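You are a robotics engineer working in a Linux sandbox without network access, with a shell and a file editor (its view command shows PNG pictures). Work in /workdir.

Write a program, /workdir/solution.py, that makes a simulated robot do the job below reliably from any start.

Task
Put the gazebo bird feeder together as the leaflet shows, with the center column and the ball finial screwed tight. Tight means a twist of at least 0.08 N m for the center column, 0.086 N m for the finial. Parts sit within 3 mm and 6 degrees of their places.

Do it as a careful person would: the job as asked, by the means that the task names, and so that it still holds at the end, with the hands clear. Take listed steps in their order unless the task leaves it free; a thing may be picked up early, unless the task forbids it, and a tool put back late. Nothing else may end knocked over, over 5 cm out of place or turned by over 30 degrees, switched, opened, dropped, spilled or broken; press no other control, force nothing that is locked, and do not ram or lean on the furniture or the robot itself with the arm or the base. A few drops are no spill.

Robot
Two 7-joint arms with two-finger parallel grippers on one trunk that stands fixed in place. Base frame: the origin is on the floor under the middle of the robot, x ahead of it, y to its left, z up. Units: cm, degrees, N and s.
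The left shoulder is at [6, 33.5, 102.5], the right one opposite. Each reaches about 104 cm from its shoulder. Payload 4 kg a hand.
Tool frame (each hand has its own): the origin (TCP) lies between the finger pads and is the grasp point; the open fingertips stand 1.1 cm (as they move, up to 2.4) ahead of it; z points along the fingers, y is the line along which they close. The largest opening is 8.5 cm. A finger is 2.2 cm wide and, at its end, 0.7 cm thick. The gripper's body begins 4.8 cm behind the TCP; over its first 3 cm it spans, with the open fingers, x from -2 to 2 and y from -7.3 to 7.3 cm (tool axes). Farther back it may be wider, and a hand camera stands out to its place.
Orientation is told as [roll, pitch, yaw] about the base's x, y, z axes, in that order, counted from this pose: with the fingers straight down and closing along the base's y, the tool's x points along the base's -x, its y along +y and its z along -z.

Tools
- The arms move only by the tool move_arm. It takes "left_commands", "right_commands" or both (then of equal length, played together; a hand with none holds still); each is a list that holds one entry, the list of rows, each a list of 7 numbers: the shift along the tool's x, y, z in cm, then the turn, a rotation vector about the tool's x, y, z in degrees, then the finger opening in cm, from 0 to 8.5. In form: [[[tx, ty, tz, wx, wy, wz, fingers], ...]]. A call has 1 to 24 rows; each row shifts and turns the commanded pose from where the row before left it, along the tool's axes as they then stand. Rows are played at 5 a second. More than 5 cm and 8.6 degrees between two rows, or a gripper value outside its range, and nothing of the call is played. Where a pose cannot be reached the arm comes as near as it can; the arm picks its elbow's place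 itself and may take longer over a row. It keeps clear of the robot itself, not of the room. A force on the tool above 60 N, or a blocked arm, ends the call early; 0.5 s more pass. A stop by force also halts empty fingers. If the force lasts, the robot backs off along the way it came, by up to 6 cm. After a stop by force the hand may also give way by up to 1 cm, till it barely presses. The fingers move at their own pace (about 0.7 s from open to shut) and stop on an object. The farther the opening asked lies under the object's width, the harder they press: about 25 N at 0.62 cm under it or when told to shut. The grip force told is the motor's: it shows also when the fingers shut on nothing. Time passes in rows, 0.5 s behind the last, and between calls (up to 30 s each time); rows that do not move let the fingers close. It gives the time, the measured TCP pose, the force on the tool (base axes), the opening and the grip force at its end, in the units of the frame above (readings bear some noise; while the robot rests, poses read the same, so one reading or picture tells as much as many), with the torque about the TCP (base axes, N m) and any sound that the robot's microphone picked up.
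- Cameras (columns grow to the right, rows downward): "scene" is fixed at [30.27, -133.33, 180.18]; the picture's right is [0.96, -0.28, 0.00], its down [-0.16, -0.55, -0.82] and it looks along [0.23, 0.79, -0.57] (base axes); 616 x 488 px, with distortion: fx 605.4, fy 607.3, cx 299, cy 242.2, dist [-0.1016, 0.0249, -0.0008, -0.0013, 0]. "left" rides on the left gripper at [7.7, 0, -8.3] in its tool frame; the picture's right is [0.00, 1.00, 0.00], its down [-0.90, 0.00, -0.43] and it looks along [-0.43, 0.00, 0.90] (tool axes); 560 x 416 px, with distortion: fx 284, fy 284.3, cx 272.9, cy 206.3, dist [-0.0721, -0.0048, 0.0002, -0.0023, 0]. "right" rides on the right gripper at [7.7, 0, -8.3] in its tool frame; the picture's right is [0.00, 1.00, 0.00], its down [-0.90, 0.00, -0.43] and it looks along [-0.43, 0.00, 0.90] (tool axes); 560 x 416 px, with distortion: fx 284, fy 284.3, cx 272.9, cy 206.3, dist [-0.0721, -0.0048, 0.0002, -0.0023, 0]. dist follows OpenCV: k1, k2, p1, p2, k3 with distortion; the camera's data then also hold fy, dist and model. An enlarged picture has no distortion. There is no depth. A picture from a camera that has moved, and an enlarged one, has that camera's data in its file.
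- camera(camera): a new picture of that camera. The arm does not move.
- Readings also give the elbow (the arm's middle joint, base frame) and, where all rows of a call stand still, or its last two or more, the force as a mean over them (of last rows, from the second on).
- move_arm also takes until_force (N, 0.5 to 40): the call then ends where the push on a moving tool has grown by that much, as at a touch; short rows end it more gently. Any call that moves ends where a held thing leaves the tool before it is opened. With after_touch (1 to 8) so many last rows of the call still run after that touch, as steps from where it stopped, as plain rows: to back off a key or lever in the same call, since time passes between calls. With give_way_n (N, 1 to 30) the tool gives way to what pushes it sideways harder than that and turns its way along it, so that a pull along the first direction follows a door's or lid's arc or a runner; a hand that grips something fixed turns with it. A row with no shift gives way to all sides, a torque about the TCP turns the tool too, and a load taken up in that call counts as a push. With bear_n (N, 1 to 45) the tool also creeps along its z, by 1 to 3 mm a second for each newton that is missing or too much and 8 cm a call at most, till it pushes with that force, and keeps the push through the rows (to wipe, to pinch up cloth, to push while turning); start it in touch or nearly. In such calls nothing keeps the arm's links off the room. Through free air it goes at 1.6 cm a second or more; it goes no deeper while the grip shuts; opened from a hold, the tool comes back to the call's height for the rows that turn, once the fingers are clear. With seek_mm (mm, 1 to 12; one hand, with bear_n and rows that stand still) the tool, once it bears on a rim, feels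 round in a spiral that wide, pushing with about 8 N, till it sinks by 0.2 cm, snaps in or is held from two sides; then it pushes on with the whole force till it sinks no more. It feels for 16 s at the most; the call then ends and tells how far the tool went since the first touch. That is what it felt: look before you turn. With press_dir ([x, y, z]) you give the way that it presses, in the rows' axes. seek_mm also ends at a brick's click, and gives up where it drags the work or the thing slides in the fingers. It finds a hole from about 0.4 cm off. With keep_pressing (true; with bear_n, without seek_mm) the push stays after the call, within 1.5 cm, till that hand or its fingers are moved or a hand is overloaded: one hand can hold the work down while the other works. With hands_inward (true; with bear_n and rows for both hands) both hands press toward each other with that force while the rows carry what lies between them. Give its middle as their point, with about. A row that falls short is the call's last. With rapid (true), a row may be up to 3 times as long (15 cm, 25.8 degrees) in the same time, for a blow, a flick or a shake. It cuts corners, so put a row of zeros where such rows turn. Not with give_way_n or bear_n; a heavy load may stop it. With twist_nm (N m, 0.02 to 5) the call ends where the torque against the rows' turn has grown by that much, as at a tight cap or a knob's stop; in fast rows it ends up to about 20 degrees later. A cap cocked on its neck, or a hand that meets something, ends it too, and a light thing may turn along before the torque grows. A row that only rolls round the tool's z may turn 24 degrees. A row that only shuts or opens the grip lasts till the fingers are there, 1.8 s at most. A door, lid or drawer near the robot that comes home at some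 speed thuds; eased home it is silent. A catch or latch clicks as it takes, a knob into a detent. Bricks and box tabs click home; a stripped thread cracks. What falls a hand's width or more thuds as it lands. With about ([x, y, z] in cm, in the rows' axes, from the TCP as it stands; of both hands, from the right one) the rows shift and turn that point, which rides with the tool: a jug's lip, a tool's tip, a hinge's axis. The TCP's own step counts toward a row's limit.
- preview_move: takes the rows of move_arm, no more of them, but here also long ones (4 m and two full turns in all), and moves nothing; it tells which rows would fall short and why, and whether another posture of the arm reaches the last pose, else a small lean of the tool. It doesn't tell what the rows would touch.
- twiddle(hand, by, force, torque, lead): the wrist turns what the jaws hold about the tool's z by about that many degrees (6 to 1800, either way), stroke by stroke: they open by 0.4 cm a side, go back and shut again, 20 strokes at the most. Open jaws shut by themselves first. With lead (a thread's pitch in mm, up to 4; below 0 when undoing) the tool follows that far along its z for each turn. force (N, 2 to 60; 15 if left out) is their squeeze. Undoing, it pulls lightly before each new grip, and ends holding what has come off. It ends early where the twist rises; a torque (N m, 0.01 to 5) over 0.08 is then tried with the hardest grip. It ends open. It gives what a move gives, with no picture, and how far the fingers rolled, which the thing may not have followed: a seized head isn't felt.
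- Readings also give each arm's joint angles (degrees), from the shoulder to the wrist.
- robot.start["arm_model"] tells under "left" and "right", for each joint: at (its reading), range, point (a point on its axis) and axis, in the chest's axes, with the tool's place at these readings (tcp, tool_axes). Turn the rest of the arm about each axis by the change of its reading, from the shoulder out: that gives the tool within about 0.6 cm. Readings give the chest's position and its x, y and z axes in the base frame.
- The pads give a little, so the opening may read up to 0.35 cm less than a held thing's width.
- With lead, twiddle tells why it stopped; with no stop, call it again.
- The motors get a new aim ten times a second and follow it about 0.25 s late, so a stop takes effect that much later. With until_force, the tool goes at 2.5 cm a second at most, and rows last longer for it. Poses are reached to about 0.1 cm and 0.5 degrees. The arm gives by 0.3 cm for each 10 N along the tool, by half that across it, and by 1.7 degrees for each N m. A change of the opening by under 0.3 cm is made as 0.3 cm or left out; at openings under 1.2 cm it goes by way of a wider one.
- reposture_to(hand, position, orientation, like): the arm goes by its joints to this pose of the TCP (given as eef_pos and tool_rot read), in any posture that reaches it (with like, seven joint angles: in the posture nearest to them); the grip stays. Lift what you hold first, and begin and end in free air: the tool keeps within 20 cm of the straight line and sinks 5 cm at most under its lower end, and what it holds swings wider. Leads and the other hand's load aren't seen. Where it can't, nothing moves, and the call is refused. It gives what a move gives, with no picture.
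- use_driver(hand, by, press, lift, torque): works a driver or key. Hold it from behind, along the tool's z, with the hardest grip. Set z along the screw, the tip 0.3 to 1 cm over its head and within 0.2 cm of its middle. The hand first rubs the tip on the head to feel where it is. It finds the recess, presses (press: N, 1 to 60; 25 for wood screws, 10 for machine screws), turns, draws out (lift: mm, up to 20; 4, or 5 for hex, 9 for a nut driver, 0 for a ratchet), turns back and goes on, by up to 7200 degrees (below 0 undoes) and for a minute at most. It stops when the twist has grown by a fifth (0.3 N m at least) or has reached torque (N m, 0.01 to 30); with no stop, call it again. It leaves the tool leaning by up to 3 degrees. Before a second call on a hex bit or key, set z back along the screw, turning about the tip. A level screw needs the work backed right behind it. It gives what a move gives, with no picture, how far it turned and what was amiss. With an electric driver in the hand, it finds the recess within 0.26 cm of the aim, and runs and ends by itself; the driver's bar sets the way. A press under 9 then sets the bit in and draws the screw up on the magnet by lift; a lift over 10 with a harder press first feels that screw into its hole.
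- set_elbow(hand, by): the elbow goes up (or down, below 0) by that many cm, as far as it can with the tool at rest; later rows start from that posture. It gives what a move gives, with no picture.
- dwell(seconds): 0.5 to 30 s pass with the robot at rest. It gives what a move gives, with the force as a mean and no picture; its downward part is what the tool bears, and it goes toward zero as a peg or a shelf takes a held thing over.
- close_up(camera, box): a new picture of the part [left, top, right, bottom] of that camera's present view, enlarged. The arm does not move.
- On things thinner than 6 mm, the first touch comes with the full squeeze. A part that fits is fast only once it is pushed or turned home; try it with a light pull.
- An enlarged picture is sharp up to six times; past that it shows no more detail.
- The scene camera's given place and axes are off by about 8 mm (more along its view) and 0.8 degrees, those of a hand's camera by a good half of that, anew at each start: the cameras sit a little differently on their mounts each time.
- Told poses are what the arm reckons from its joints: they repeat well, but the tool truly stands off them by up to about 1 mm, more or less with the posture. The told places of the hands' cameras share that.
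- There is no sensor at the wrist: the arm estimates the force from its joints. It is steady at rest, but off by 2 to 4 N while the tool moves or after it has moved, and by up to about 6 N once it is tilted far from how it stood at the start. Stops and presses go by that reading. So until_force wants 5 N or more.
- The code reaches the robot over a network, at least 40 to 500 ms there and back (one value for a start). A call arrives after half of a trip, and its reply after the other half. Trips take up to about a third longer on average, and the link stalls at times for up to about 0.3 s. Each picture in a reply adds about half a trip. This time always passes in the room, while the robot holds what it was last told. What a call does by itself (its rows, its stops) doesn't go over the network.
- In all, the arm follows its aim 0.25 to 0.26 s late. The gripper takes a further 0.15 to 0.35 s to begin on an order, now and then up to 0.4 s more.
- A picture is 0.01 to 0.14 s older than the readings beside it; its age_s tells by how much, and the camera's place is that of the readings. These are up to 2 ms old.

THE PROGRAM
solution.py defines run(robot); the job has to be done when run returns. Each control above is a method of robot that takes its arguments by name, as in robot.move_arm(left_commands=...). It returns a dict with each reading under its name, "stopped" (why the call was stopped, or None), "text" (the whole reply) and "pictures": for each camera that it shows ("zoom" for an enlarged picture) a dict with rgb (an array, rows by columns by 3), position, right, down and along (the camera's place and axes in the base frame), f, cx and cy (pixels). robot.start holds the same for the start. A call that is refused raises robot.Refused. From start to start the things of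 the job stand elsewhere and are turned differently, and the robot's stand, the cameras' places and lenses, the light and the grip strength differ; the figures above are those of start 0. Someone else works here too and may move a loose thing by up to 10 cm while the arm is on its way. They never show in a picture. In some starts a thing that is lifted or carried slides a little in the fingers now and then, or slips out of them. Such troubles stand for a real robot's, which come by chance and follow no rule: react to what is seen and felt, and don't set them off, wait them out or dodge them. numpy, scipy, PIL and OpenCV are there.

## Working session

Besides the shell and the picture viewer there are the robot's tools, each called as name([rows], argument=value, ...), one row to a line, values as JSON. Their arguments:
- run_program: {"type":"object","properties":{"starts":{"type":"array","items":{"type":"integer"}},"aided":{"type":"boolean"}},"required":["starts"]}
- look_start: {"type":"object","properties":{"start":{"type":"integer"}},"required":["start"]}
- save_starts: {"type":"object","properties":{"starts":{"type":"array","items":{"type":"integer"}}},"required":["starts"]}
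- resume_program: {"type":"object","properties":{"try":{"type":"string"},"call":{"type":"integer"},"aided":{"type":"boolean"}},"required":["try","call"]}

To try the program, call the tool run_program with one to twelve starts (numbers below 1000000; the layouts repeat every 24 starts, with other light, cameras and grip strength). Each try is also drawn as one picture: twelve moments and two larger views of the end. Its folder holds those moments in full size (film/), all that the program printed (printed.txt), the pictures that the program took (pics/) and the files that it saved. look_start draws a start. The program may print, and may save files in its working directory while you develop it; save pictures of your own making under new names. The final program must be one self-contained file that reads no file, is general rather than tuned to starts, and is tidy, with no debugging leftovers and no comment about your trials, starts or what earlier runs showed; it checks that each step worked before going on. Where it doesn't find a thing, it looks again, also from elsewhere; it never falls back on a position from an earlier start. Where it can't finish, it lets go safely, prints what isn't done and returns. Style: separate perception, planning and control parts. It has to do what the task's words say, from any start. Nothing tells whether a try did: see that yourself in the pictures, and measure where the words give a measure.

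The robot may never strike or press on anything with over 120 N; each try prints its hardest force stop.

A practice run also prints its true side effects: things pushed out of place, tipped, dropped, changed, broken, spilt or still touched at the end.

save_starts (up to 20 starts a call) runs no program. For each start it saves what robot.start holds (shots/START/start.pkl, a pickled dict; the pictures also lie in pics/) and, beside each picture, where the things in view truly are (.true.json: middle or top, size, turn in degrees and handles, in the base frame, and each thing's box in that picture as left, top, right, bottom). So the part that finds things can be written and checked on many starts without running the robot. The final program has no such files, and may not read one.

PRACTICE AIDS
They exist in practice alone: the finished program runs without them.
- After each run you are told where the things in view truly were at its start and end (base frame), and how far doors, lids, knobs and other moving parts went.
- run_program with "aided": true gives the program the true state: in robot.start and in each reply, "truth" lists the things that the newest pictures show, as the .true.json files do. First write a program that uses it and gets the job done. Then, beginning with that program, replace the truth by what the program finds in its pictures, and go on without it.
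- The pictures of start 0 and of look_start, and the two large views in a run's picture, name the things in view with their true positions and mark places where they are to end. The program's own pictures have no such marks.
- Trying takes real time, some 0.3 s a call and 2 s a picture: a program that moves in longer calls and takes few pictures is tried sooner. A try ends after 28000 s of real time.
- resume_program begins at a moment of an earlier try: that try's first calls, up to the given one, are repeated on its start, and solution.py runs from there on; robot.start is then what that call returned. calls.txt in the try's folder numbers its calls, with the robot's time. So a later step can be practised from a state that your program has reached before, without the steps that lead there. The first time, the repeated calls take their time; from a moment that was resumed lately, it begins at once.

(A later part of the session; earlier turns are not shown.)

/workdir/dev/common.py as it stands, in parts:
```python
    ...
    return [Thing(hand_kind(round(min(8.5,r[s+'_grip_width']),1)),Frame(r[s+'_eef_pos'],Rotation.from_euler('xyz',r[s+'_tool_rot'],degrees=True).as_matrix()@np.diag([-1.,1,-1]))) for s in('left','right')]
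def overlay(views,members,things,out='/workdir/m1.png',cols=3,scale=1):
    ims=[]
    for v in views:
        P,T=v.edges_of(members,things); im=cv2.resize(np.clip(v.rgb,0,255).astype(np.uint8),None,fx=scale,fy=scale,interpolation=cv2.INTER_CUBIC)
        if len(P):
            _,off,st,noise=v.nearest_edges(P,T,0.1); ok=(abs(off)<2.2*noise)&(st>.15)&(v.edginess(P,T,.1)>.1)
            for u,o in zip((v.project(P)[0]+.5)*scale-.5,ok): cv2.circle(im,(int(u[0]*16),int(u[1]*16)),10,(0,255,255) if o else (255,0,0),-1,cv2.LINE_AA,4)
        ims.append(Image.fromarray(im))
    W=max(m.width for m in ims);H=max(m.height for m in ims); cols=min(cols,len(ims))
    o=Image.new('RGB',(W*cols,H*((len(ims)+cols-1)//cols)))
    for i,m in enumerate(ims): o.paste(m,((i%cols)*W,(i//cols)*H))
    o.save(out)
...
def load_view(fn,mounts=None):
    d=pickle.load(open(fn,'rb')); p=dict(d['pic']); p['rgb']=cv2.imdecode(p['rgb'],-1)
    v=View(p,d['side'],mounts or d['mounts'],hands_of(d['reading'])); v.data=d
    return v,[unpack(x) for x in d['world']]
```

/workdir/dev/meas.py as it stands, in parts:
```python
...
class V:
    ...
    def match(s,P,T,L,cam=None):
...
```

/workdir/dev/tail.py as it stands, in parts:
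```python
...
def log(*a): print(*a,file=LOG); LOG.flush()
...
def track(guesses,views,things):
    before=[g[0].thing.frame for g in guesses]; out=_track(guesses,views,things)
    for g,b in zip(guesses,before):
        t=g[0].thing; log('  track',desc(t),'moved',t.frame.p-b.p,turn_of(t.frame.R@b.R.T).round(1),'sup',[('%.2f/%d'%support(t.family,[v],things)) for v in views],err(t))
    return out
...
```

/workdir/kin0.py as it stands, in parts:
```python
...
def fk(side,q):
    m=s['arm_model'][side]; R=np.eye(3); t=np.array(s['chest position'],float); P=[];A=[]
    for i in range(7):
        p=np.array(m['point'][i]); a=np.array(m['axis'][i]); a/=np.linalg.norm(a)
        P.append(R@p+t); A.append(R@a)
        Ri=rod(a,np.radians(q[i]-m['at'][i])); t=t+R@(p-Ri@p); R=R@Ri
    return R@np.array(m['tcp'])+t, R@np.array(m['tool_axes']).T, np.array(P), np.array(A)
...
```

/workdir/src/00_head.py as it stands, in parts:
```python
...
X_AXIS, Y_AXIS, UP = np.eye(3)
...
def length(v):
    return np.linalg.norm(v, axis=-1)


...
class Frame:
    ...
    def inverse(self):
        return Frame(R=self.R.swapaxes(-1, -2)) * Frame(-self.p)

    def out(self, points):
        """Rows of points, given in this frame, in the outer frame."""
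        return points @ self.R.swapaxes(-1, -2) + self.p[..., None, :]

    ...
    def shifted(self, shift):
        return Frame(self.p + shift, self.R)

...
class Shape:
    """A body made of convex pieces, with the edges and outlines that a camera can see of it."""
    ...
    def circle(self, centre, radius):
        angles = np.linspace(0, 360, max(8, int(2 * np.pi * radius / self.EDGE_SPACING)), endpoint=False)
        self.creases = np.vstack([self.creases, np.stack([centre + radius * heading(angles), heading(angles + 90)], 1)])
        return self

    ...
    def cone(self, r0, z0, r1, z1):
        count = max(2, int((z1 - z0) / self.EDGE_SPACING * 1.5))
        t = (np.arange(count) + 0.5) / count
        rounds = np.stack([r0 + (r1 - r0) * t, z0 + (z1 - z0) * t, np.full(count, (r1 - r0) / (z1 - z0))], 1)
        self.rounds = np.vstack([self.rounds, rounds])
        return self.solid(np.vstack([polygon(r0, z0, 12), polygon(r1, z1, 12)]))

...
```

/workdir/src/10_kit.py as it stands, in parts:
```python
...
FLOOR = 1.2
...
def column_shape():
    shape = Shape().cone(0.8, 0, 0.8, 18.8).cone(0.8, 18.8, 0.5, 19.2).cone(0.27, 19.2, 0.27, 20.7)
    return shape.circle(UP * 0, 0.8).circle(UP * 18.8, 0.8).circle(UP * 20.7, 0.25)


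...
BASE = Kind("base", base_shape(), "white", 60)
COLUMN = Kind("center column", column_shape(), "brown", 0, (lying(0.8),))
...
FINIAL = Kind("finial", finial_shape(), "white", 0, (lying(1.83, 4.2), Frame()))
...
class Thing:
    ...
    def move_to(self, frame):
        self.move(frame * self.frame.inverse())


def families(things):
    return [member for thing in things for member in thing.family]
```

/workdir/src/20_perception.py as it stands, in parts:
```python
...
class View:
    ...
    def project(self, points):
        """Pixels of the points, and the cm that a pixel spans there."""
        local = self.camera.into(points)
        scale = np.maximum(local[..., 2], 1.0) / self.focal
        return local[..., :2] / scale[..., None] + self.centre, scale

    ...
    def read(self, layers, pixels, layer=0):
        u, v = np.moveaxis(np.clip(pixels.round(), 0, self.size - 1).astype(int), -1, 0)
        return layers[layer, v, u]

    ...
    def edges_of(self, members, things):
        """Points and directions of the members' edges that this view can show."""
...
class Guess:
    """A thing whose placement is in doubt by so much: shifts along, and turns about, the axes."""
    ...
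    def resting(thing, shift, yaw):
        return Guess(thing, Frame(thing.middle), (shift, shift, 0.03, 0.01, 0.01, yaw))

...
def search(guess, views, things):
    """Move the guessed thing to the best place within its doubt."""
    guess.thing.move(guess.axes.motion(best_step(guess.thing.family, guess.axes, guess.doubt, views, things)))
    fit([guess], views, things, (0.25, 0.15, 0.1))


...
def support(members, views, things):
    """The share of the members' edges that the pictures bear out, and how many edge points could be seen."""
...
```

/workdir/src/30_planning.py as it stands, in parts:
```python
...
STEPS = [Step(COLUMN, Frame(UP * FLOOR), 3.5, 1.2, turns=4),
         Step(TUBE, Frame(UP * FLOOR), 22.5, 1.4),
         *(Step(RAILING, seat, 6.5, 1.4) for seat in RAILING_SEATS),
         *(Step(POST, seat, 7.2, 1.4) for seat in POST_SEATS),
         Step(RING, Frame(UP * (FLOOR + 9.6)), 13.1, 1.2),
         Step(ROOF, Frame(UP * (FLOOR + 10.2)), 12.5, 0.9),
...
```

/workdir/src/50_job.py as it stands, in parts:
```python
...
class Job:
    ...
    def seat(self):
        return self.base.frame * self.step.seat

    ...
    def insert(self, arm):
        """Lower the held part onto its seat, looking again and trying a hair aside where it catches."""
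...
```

```bash
cd /workdir
cat kin0.py; grep -h "out of reach" runs/020_*/log.txt runs/016*/log.txt | grep -v set_elbow | sed 's/F \[.*\] Tz.* q/q/; s/hand out of reach, approached as far as the arm can//' | cut -c1-220; grep -h "reposture_to \[" runs/020_*/log.txt | cut -c1-150 | awk '$1>5'
```

```text
import pickle, numpy as np
from lib0 import *
s=pickle.load(open('shots/0/start.pkl','rb'))
def rod(a,t):
    K=np.array([[0,-a[2],a[1]],[a[2],0,-a[0]],[-a[1],a[0],0]]); return np.eye(3)+np.sin(t)*K+(1-np.cos(t))*K@K
def fk(side,q):
    m=s['arm_model'][side]; R=np.eye(3); t=np.array(s['chest position'],float); P=[];A=[]
    for i in range(7):
        p=np.array(m['point'][i]); a=np.array(m['axis'][i]); a/=np.linalg.norm(a)
        P.append(R@p+t); A.append(R@a)
        Ri=rod(a,np.radians(q[i]-m['at'][i])); t=t+R@(p-Ri@p); R=R@Ri
    return R@np.array(m['tcp'])+t, R@np.array(m['tool_axes']).T, np.array(P), np.array(A)
def follow(side,q,p1,R1,W=np.ones(7),k=0,home=None,n=40):
    p0,Ra,_,_=fk(side,q); q=np.array(q,float); rv=Rot.from_matrix(R1@Ra.T).as_rotvec()
    for i in range(1,n+1):
        pt=p0+(p1-p0)*i/n; Rt=Rot.from_rotvec(rv*i/n).as_matrix()@Ra
        for it in range(4):
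            p,R,P,A=fk(side,q); J=np.vstack([np.cross(A,p-P).T/100,A.T]); e=np.r_[(pt-p)/100,Rot.from_matrix(Rt@R.T).as_rotvec()]
            Jp=W[:,None]*J.T@np.linalg.inv(J*W@J.T+1e-5*np.eye(6))
            q+=np.degrees(Jp@e)
            if k: q+=k*(np.eye(7)-Jp@J)@(home-q)
    return q
if __name__=='__main__':
    np.set_printoptions(precision=2,suppress=True)
    for side in ['left','right']:
        p,R,P,A=fk(side,np.zeros(7)); print(p,R,P,A,sep='\n')
    seq=[('right',[-20.3, 19.1, -57.7, 88.3, 16.2, 81.5, 141.5],[69.96, -3.0, 112.01],[-0.2, -19.6, -0.2],[24.1, 52.8, -39.8, 16.8, 45.5, 97.6, 147.2]),
    ('right',None,[76.02, -3.08, 108.05],[0.1, -35.0, -0.1],[14.9, 49.0, -44.9, 45.2, 57.9, 70.4, 131.4]),
    ('right',None,[65.91, -1.07, 99.97],[0.2, -0.2, 0.0],[27.9, 67.6, -46.4, 1.1, 46.0, 111.4, 151.3]),
    ('right',None,[54.04, -1.08, 90.08],[0.1, -0.2, -0.1],[9.8, 53.7, -53.8, 68.8, 42.0, 76.6, 119.5]),
    ('left',[-1.5, 14.3, -30.9, 89.1, 7.4, 78.7, 149.9],[42.0, 34.98, 110.01],[-0.1, -0.1, 0.0],[-41.3, 10.3, -45.7, 88.5, 7.3, 84.3, 175.4]),
    ('left',None,[54.98, 27.91, 104.91],[0.0, 0.1, 0.0],[-18.0, 31.4, -42.6, 71.7, 20.7, 84.7, 157.8]),
    ('right',[17.0, 62.8, -39.8, 40.6, 42.1, 76.6, 136.8],[58.49, -1.34, 90.74],[0.0, -30.3, 0.1],[27.7, 36.7, -20.2, 93.1, 53.6, 40.4, 99.5]),
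    ('right',None,[52.44, -1.03, 84.75],[0.1, -0.2, 0.2],[16.4, 50.1, -35.3, 76.3, 30.1, 62.7, 124.6]),
    ('right',None,[42.48, -1.08, 82.74],[0.1, -40.1, 0.0],[58.5, 37.4, -5.4, 123.1, 92.9, 38.0, 31.7]),
    ('left',[-1.5, 14.3, -30.9, 89.1, 7.4, 78.7, 149.9],[41.98, 30.07, 110.01],[-0.1, 0.0, 0.0],[-17.3, 8.0, -25.4, 88.8, 3.3, 84.0, 171.8])]
    for side,q0,p,rpy,q1 in seq:
        if q0 is None: q0=ql
        ql=q1
        pp,R,_,_=fk(side,q1)
        print('fk err',pp-p,'pred-obs',follow(side,q0,np.array(p),rpy2R(rpy))-q1)
309    l 24r [ 37.93  10.54 115.52] -69/2.5/27.4 q [ 27   2 -29  91  28  79  10] t 782.0  [('left ', 'row 9 (row 9: the arm would meet the other arm; short by 1.2 cm and 6.0 degrees)')]
310    r 16r [59.86 -7.   92.45] 133/-40.1/0.3 q [ 32  49 -26  73  60  80  60] t 785.1  [('right ', 'row 7 (row 7: the arm would meet the other arm; short by 2.0 cm and 0.0 degrees)')]
331    l 20r [ 27.88  -1.13 113.96] -42/25.1/-3.2 q [ 41  -5 -18  99   4  61 -19] t 854.3  [('left ', 'row 16 (row 16: the arm would meet the other arm; short by 0.4 cm and 2.0 degree')]
377    l 17r [ 24.53   5.74 103.74] -87/10.9/0.1 q [ 21  -2 -27 111  -8  62  42] t 985.0  [('left ', 'row 1 (row 1: the arm would meet the other arm; short by 0.6 cm and 2.0 degrees)')]
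378    l 6r [ 24.53   5.75 103.74] -87/10.9/0.1 q [ 21  -2 -27 111  -8  62  42] t 986.0  [('left ', 'row 1 (row 1: the arm would meet the other arm; short by 0.5 cm and 0.0 degrees)')]
256    r 12r [ 22.55  -8.85 107.68] -0/14.8/-0.2 q [ 37  -7 -28 108  11  72 -69] t 593.0  [('right ', 'row 6 (row 6: the arm would meet the other arm; short by 1.2 cm and 7.0 degrees)')]
259    r 8r [ 22.35  -7.91 110.17] 4/13.8/-0.4 q [ 65  -6  -4 104  12  77 -67] t 598.0  [('right ', 'row 2 (row 2: the arm would meet the other arm; short by 0.6 cm and 3.0 degrees)')]
261    r 10r [ 22.28  -7.78 110.26] 7/13.1/-0.6 q [ 65  -6  -3 104  12  78 -64] t 600.0  [('right ', 'row 2 (row 2: the arm would meet the other arm; short by 0.5 cm and 5.0 degrees)')]
281    r 12r [ 27.76 -10.29 116.92] 111/-6.8/-46.6 q [ 55 -20 -22 116  38  66  20] t 665.4  [('right ', 'row 1 (row 1: the arm would meet the other arm; short by 1.1 cm and 6.0 degrees)')]
283    r 8r [ 27.76 -10.29 116.89] 111/-6.6/-46.6 q [ 90 -18  -1 116  47  76   8] t 668.6  [('right ', 'row 1 (row 1: the arm would meet the other arm; short by 0.9 cm and 2.0 degrees)')]
285    r 13r [ 27.76 -10.29 116.89] 111/-6.6/-46.6 q [ 90 -18  -1 116  47  76   8] t 670.3  [('right ', 'row 1 (row 1: the arm would meet the other arm; short by 0.4 cm and 2.0 degrees)')]
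41    l reposture_to [ 50.03  38.01 110.  ] 115/-24.9/0.2 F [ 0. -0. -3.] Tz -0.17 g 8.5 0 q [-24  15   0  84 -25  81 -87] t 159.2  
381    r reposture_to [ 50.01 -38.01 110.01] -115/-25.2/-0.1 F [ 1.  0. -0.] Tz -0.04 g 8.53 0 q [-24  15   0  84 -26  81 -87] t 821.4  
258    r reposture_to [ 22.61  -8.95 110.03] -1/14.9/0.0 F [ 2. -0. -0.] Tz -0.03 g 8.53 0 q [ 65  -7  -4 105  14  77 -72] t 596.6  
260    r reposture_to [ 22.36  -7.93 110.18] 4/13.8/-0.4 F [ 2. -1. -1.] Tz -0.03 g 8.53 0 q [ 65  -7  -4 104  12  77 -67] t 598.8  
282    r reposture_to [ 27.76 -10.28 116.87] 111/-6.6/-46.6 F [ 1.  2. -1.] Tz -0.25 g 8.53 0 q [ 90 -18   0 116  47  76   8] t 667.7  
284    r reposture_to [ 27.76 -10.29 116.89] 111/-6.6/-46.6 F [ 1.  2. -1.] Tz -0.25 g 8.53 0 q [ 90 -18  -1 116  47  76   8] t 669.4  
286    r reposture_to [ 27.76 -10.29 116.89] 111/-6.6/-46.6 F [ 1.  2. -1.] Tz -0.25 g 8.53 0 q [ 90 -18  -1 116  47  76   8] t 671.0  
```

```bash
cd /workdir; cat > /tmp/gap.py <<'E'
import os; os.chdir('/workdir'); import sys; sys.path.insert(0,'/workdir')
from kin0 import *
def pts(side,q):
    p,R,P,A=fk(side,q); z=R[:,2]; w=p-30.95*z; ch=[P[1],P[3],w,p-3*z]
    return np.vstack([np.linspace(a,b,9) for a,b in zip(ch,ch[1:])]+[p+R@[6,0,-11]])
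for ql,qr in [([27,2,-29,91,28,79,10],[43,54,-5,78,51,63,57]),([27,2,-29,91,28,79,10],[32,49,-26,73,60,80,60]),([41,-5,-18,99,4,61,-19],[36,55,-17,77,59,69,53]),([54,57,9,66,35,80,54],[37,-7,-28,108,11,72,-69]),([54,57,9,66,35,80,54],[65,-6,-4,104,12,77,-67]),([52,57,4,66,39,83,52],[55,-20,-22,116,38,66,20]),([52,57,4,66,39,83,52],[90,-18,-1,116,47,76,8])]:
    a,b=pts('left',ql),pts('right',qr); d=np.linalg.norm(a[:,None]-b,axis=-1); print(d.min().round(1),np.unravel_index(d.argmin(),d.shape))
E
python3 /tmp/gap.py
```

```text
9.4 (np.int64(27), np.int64(12))
8.9 (np.int64(27), np.int64(14))
11.8 (np.int64(27), np.int64(11))
10.6 (np.int64(12), np.int64(27))
9.7 (np.int64(11), np.int64(27))
12.9 (np.int64(12), np.int64(26))
12.7 (np.int64(12), np.int64(26))
```

View /workdir/runs/020_start9/film.png

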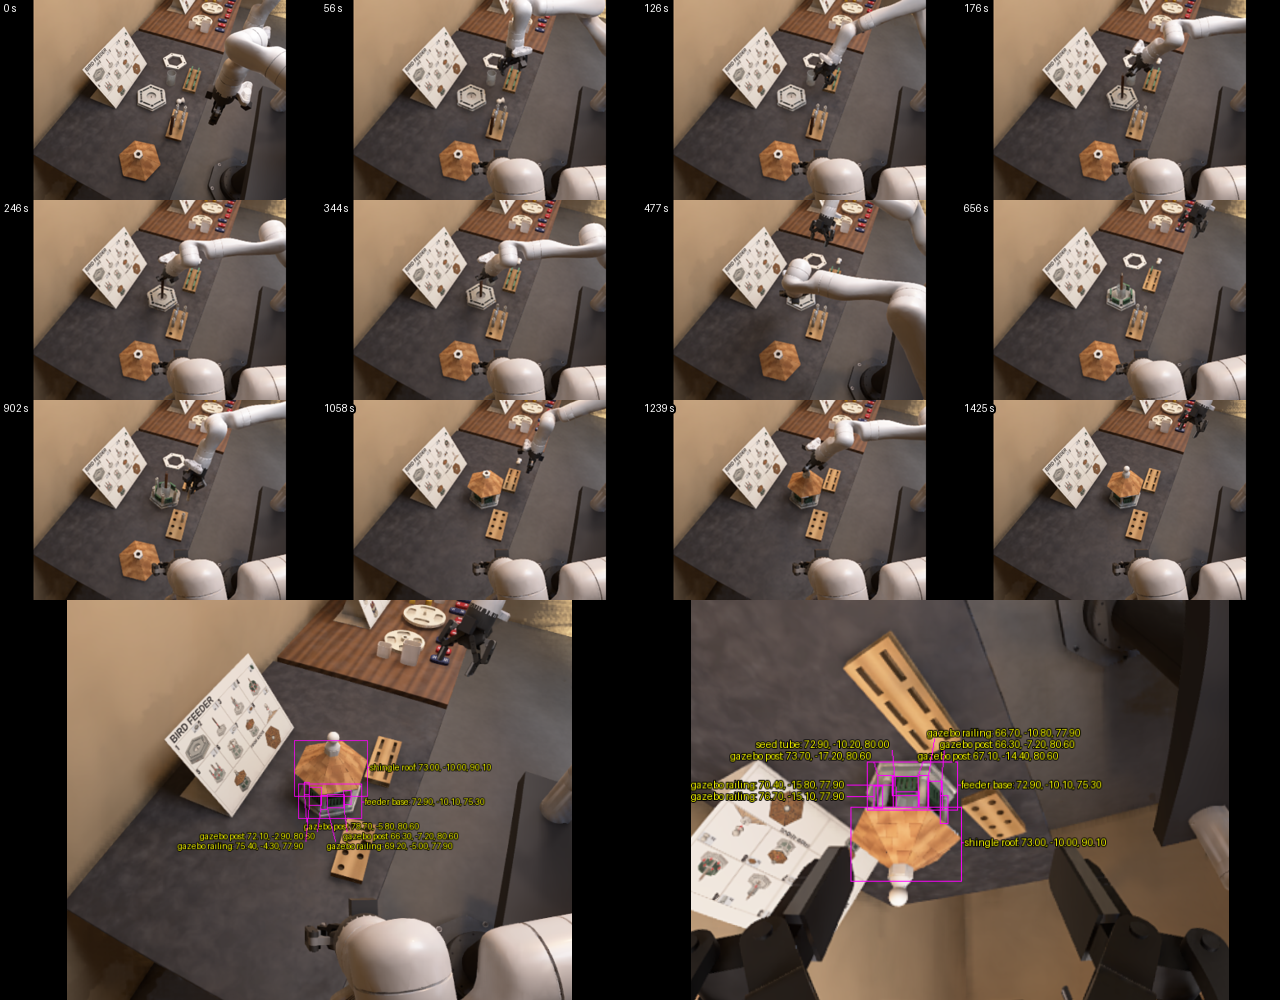

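```bash
cd /workdir; cat > dev/t_gauge.py <<'E'
exec(open('/workdir/dev/common.py').read())
import re
def gauge(part,seat,h,views,things):
    part.move_to(seat.shifted(UP*h))
    search(Guess(part,part.frame,(0.08,0.08,0.4,0.3,0.3,0.01)),views,things)
    o=seat.inverse()*part.frame
    return '%.2f(%.2f,%.2f)'%(o.p[2],length(o.p[:2]),support([part],views,things)[0])
for run in sys.argv[1:]:
    L=open(f'/workdir/runs/{run}/log.txt').read().split('\n'); last=None; ins=False
    for l in L:
        m=re.match(r'(\d+)\s+look',l)
        if m: last=int(m[1])
        if l.startswith('#'): ins='inspect' in l
        if ins and l.startswith(('  track center','  track finial')):
            kind=COLUMN if 'center' in l else FINIAL; out=[]
            for h in (-.1,.25,.6):
                (v1,W),(v2,W)=[load_view(f'/workdir/runs/{run}/v{n:04d}.pkl') for n in (last-1,last)]; v2.mounts=v1.mounts; views=[v1,v2]
                things=families(W); base=next(t for t in W if t.kind is BASE); part=next(t for t in W if t.kind is kind)
                track([(Guess.resting(base,.15,1),Guess.resting(base,.8,12))],views,things)
                out.append(gauge(part,base.frame*next(s for s in STEPS if s.kind is kind).seat,h,views,things))
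            print(run,last,kind.name,*out,'abs %.2f'%part.frame.p[2],flush=True)
E
for s in 1 2 4 5 6 9; do python3 dev/t_gauge.py 020_start$s > /tmp/g$s.txt & done; wait; cat /tmp/g?.txt; nproc
```

```text
020_start1 85 center column 0.51(0.10,0.92) 0.49(0.08,0.92) 0.48(0.09,0.91) abs 75.55
020_start1 135 center column 0.05(0.04,0.91) 0.07(0.05,0.91) 0.07(0.03,0.91) abs 75.14
020_start1 153 center column -0.05(0.07,0.93) -0.01(0.03,0.91) -0.01(0.07,0.90) abs 75.08
020_start1 171 center column -0.06(0.08,0.92) -0.03(0.08,0.92) -0.03(0.03,0.92) abs 75.08
020_start1 189 center column 0.04(0.06,0.93) 0.05(0.05,0.92) 0.06(0.03,0.93) abs 75.14
020_start1 701 finial 0.58(0.06,0.74) 0.59(0.06,0.75) 0.59(0.06,0.74) abs 95.37
020_start1 779 finial 0.08(0.05,0.73) 0.07(0.05,0.72) 0.07(0.05,0.72) abs 94.92
020_start1 801 finial -0.03(0.02,0.71) -0.04(0.02,0.70) -0.02(0.00,0.69) abs 94.83
020_start2 66 center column 0.36(0.02,0.87) 0.38(0.01,0.89) 0.38(0.02,0.88) abs 75.43
020_start2 128 center column 0.15(0.02,0.86) 0.13(0.04,0.87) 0.16(0.01,0.86) abs 75.18
020_start2 150 center column -0.05(0.02,0.89) -0.04(0.03,0.89) -0.04(0.06,0.89) abs 74.98
020_start2 579 finial 0.46(0.11,0.80) 0.45(0.10,0.79) 0.45(0.10,0.81) abs 95.26
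020_start2 657 finial 0.00(0.05,0.80) -0.00(0.04,0.79) 0.02(0.04,0.78) abs 94.87
020_start2 679 finial -0.05(0.10,0.73) -0.05(0.09,0.73) -0.05(0.09,0.73) abs 94.79
020_start2 701 finial -0.10(0.06,0.86) -0.10(0.06,0.86) -0.10(0.06,0.85) abs 94.73
020_start2 723 finial -0.12(0.09,0.83) -0.15(0.11,0.84) -0.14(0.09,0.84) abs 94.72
020_start4 76 center column 0.44(0.02,0.93) 0.44(0.05,0.93) 0.44(0.02,0.93) abs 75.53
020_start4 130 center column -0.02(0.03,0.94) -0.02(0.02,0.94) 0.01(0.00,0.94) abs 75.07
020_start4 148 center column -0.01(0.02,0.93) -0.02(0.03,0.93) -0.01(0.05,0.93) abs 75.05
020_start4 166 center column -0.00(0.04,0.92) -0.34(0.04,0.86) -0.03(0.05,0.93) abs 75.04
020_start4 595 finial 0.50(0.06,0.83) 0.50(0.06,0.80) 0.49(0.06,0.80) abs 95.33
020_start4 681 finial 0.04(0.04,0.72) 0.03(0.06,0.73) 0.04(0.06,0.73) abs 94.89
020_start4 703 finial -0.04(0.05,0.76) -0.05(0.05,0.76) -0.04(0.06,0.76) abs 94.81
020_start4 725 finial -0.05(0.09,0.71) -0.05(0.10,0.72) -0.05(0.10,0.71) abs 94.83
020_start5 70 center column 0.41(0.03,0.89) 0.41(0.06,0.89) 0.44(0.06,0.89) abs 75.44
020_start5 124 center column 0.11(0.06,0.87) 0.10(0.01,0.88) 0.11(0.05,0.87) abs 75.09
020_start5 142 center column 0.15(0.03,0.87) 0.16(0.04,0.89) 0.15(0.04,0.89) abs 75.12
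020_start5 160 center column 0.10(0.05,0.90) 0.09(0.02,0.89) 0.10(0.02,0.89) abs 75.08
020_start5 178 center column -0.00(0.03,0.91) -0.02(0.02,0.91) -0.02(0.02,0.91) abs 74.98
020_start6 69 center column 0.56(0.05,0.88) 0.56(0.07,0.88) 0.56(0.07,0.88) abs 75.72
020_start6 119 center column -0.02(0.04,0.91) -0.03(0.02,0.91) 0.14(0.05,0.93) abs 75.25
020_start6 137 center column 0.17(0.02,0.95) 0.17(0.09,0.95) 0.17(0.04,0.95) abs 75.28
020_start6 155 center column -0.09(0.02,0.90) -0.08(0.01,0.90) -0.09(0.03,0.90) abs 75.04
020_start6 173 center column -0.03(0.04,0.90) -0.04(0.05,0.90) -0.04(0.04,0.90) abs 75.08
020_start6 191 center column 0.16(0.02,0.89) 0.15(0.01,0.89) 0.16(0.01,0.89) abs 75.26
020_start6 682 finial 0.42(0.15,0.80) 0.42(0.12,0.79) 0.42(0.13,0.79) abs 95.33
020_start6 748 finial 0.00(0.11,0.70) 0.00(0.09,0.70) 0.00(0.09,0.71) abs 94.93
020_start6 766 finial -0.09(0.09,0.70) -0.12(0.07,0.72) -0.12(0.07,0.72) abs 94.84
020_start6 784 finial -0.20(0.05,0.77) -0.18(0.05,0.78) -0.19(0.05,0.78) abs 94.76
020_start6 802 finial -0.18(0.11,0.80) -0.20(0.11,0.81) -0.18(0.10,0.81) abs 94.78
020_start9 69 center column 0.33(0.04,0.91) 0.33(0.06,0.91) 0.33(0.03,0.91) abs 75.38
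020_start9 139 center column -0.21(0.01,0.82) -0.21(0.03,0.83) -0.22(0.09,0.81) abs 74.86
020_start9 161 center column -0.08(0.04,0.95) -0.07(0.04,0.95) -0.08(0.04,0.95) abs 74.95
020_start9 593 finial 0.46(0.14,0.75) 0.47(0.16,0.76) 0.47(0.15,0.76) abs 95.25
020_start9 695 finial -0.00(0.14,0.78) -0.01(0.14,0.78) -0.01(0.16,0.77) abs 94.81
020_start9 721 finial -0.11(0.14,0.76) -0.11(0.14,0.75) -0.11(0.15,0.74) abs 94.73
020_start9 747 finial -0.12(0.09,0.75) -0.12(0.09,0.75) -0.12(0.09,0.75) abs 94.73
2
```

```bash
cd /workdir; cat > /tmp/top.py <<'E'
exec(open('/workdir/dev/common.py').read())
ims=[]
for run,last in (('020_start6',191),('020_start4',148),('020_start5',142)):
    (v1,W),(v2,W)=[load_view(f'/workdir/runs/{run}/v{n:04d}.pkl') for n in (last-1,last)]; v2.mounts=v1.mounts; views=[v1,v2]
    things=families(W); base=next(t for t in W if t.kind is BASE); part=next(t for t in W if t.kind is COLUMN)
    track([(Guess.resting(base,.15,1),Guess.resting(base,.8,12))],views,things); part.move_to(base.frame*STEPS[0].seat)
    for v in views:
        c=v.project(part.frame.p[None]+UP*19.2)[0][0]; r=v.focal*2.2/length(part.frame.p+UP*19.2-v.camera.p); s=200/r
        raw=cv2.imdecode(v.data['pic']['rgb'],-1); print(raw.shape,c)
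        M=np.array([[s,0,200-s*c[0]],[0,s,200-s*c[1]]]); im=cv2.warpAffine(raw,M,(400,400),flags=cv2.INTER_CUBIC); im=np.clip(im*1.5,0,255).astype(np.uint8)
        P,T=v.edges_of([part],things)
        for u in v.project(P)[0]@M[:,:2].T+M[:,2]: cv2.circle(im,(int(u[0]),int(u[1])),2,(0,255,255),-1)
        ims.append(im)
Image.fromarray(np.vstack([np.hstack(ims[0::2]),np.hstack(ims[1::2])])).save('/workdir/m1.png')
E
python3 /tmp/top.py
```

```text
(414, 560, 3) [276.78 123.29]
(414, 560, 3) [283.08 349.88]
(414, 560, 3) [274.63 143.38]
(414, 560, 3) [272.09 388.07]
(414, 560, 3) [291.65 278.99]
(414, 560, 3) [291.17 360.21]
```

View /workdir/m1.png

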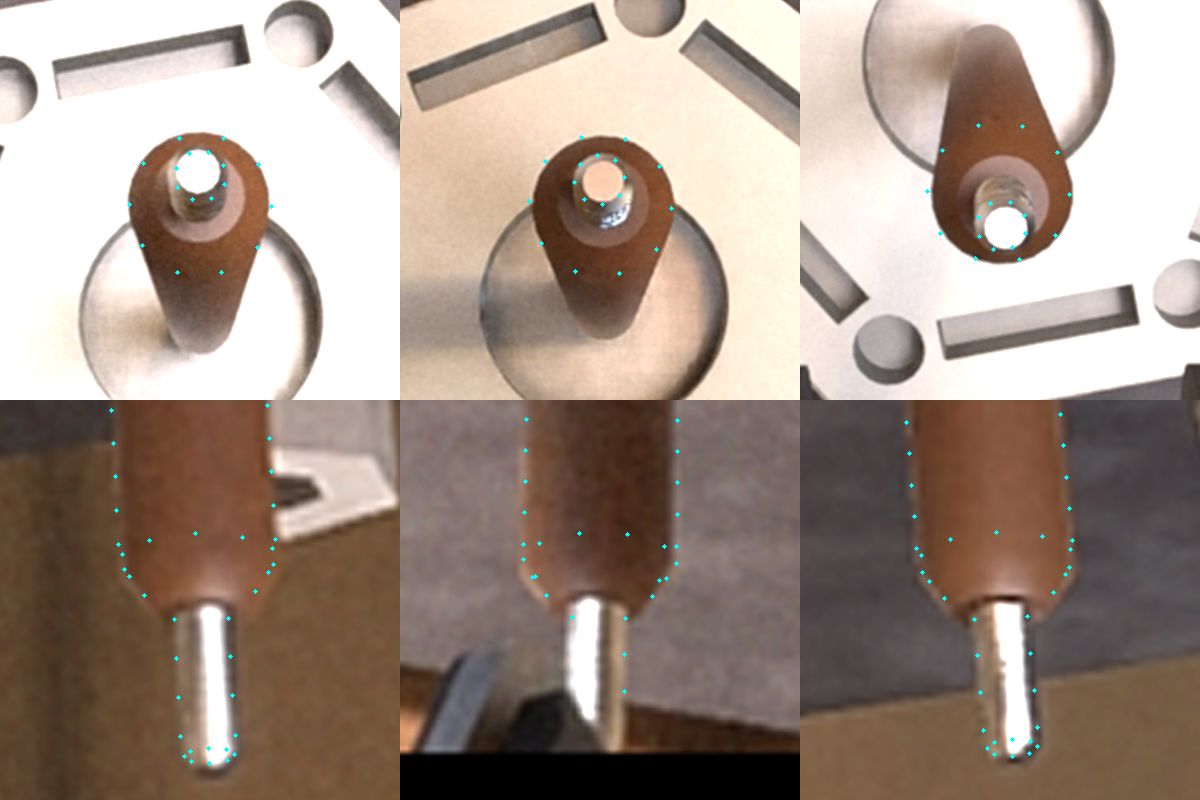

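```bash
cd /workdir; python3 - <<'E'
p='src/10_kit.py'; s=open(p).read()
s=s.replace('''    shape = Shape().cone(0.8, 0, 0.8, 18.8).cone(0.8, 18.8, 0.5, 19.2).cone(0.27, 19.2, 0.27, 20.7)
    return shape.circle(UP * 0, 0.8).circle(UP * 18.8, 0.8).circle(UP * 20.7, 0.25)
''','''    shape = Shape().cone(0.8, 0, 0.8, 18.8).cone(0.8, 18.8, 0.5, 19.3).cone(0.3, 19.3, 0.3, 20.7)
    for z, radius in ((0, 0.8), (18.8, 0.8), (19.3, 0.5), (19.3, 0.3), (20.75, 0.23)):
        shape.circle(UP * z, radius)
    return shape
''')
open(p,'w').write(s)
E
(for s in 1 2 4; do python3 dev/t_gauge.py 020_start$s; done > /tmp/g1.txt &  for s in 5 6 9; do python3 dev/t_gauge.py 020_start$s; done > /tmp/g2.txt; wait); cat /tmp/g[12].txt | grep column
```

```text
020_start1 85 center column 0.50(0.06,0.92) 0.51(0.07,0.91) 0.50(0.06,0.92) abs 75.57
020_start1 135 center column 0.04(0.03,0.89) 0.05(0.07,0.89) 0.06(0.05,0.89) abs 75.13
020_start1 153 center column 0.02(0.03,0.87) 0.02(0.06,0.88) 0.03(0.04,0.87) abs 75.13
020_start1 171 center column -0.01(0.05,0.91) -0.02(0.11,0.91) 0.02(0.02,0.91) abs 75.12
020_start1 189 center column 0.02(0.03,0.88) 0.03(0.04,0.88) 0.04(0.01,0.88) abs 75.13
020_start2 66 center column 0.48(0.01,0.82) 0.48(0.02,0.82) 0.48(0.02,0.82) abs 75.53
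020_start2 128 center column 0.07(0.02,0.83) 0.07(0.02,0.83) 0.08(0.04,0.83) abs 75.10
020_start2 150 center column 0.07(0.03,0.83) 0.09(0.03,0.83) 0.08(0.05,0.83) abs 75.10
020_start4 76 center column 0.48(0.01,0.90) 0.48(0.06,0.91) 0.47(0.01,0.90) abs 75.55
020_start4 130 center column 0.00(0.03,0.93) 0.01(0.01,0.94) 0.03(0.02,0.93) abs 75.09
020_start4 148 center column 0.04(0.04,0.91) 0.04(0.02,0.91) 0.04(0.03,0.90) abs 75.10
020_start4 166 center column 0.07(0.01,0.86) 0.07(0.04,0.86) 0.07(0.02,0.87) abs 75.13
020_start5 70 center column 0.49(0.03,0.83) 0.42(0.03,0.84) 0.49(0.04,0.83) abs 75.50
020_start5 124 center column 0.08(0.03,0.89) 0.06(0.03,0.88) 0.08(0.02,0.88) abs 75.06
020_start5 142 center column 0.10(0.03,0.88) 0.10(0.01,0.88) 0.11(0.03,0.87) abs 75.08
020_start5 160 center column 0.06(0.02,0.85) 0.07(0.01,0.85) 0.06(0.00,0.85) abs 75.03
020_start5 178 center column 0.06(0.01,0.88) 0.06(0.05,0.88) 0.05(0.02,0.88) abs 75.05
020_start6 69 center column 0.51(0.07,0.85) 0.51(0.04,0.85) 0.50(0.04,0.84) abs 75.65
020_start6 119 center column 0.09(0.02,0.88) 0.07(0.07,0.87) 0.08(0.01,0.87) abs 75.19
020_start6 137 center column 0.08(0.02,0.90) 0.09(0.04,0.90) 0.08(0.04,0.90) abs 75.19
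020_start6 155 center column -0.23(0.03,0.86) -0.23(0.05,0.86) 0.04(0.06,0.85) abs 75.17
020_start6 173 center column -0.10(0.04,0.83) 0.05(0.06,0.81) 0.05(0.04,0.81) abs 75.17
020_start6 191 center column 0.11(0.04,0.84) 0.10(0.03,0.84) 0.11(0.04,0.86) abs 75.21
020_start9 69 center column 0.40(0.04,0.84) 0.40(0.05,0.86) 0.40(0.03,0.84) abs 75.45
020_start9 139 center column -0.07(0.01,0.80) -0.06(0.04,0.79) -0.06(0.05,0.79) abs 75.01
020_start9 161 center column -0.02(0.04,0.90) -0.01(0.05,0.90) -0.02(0.09,0.91) abs 75.00
```

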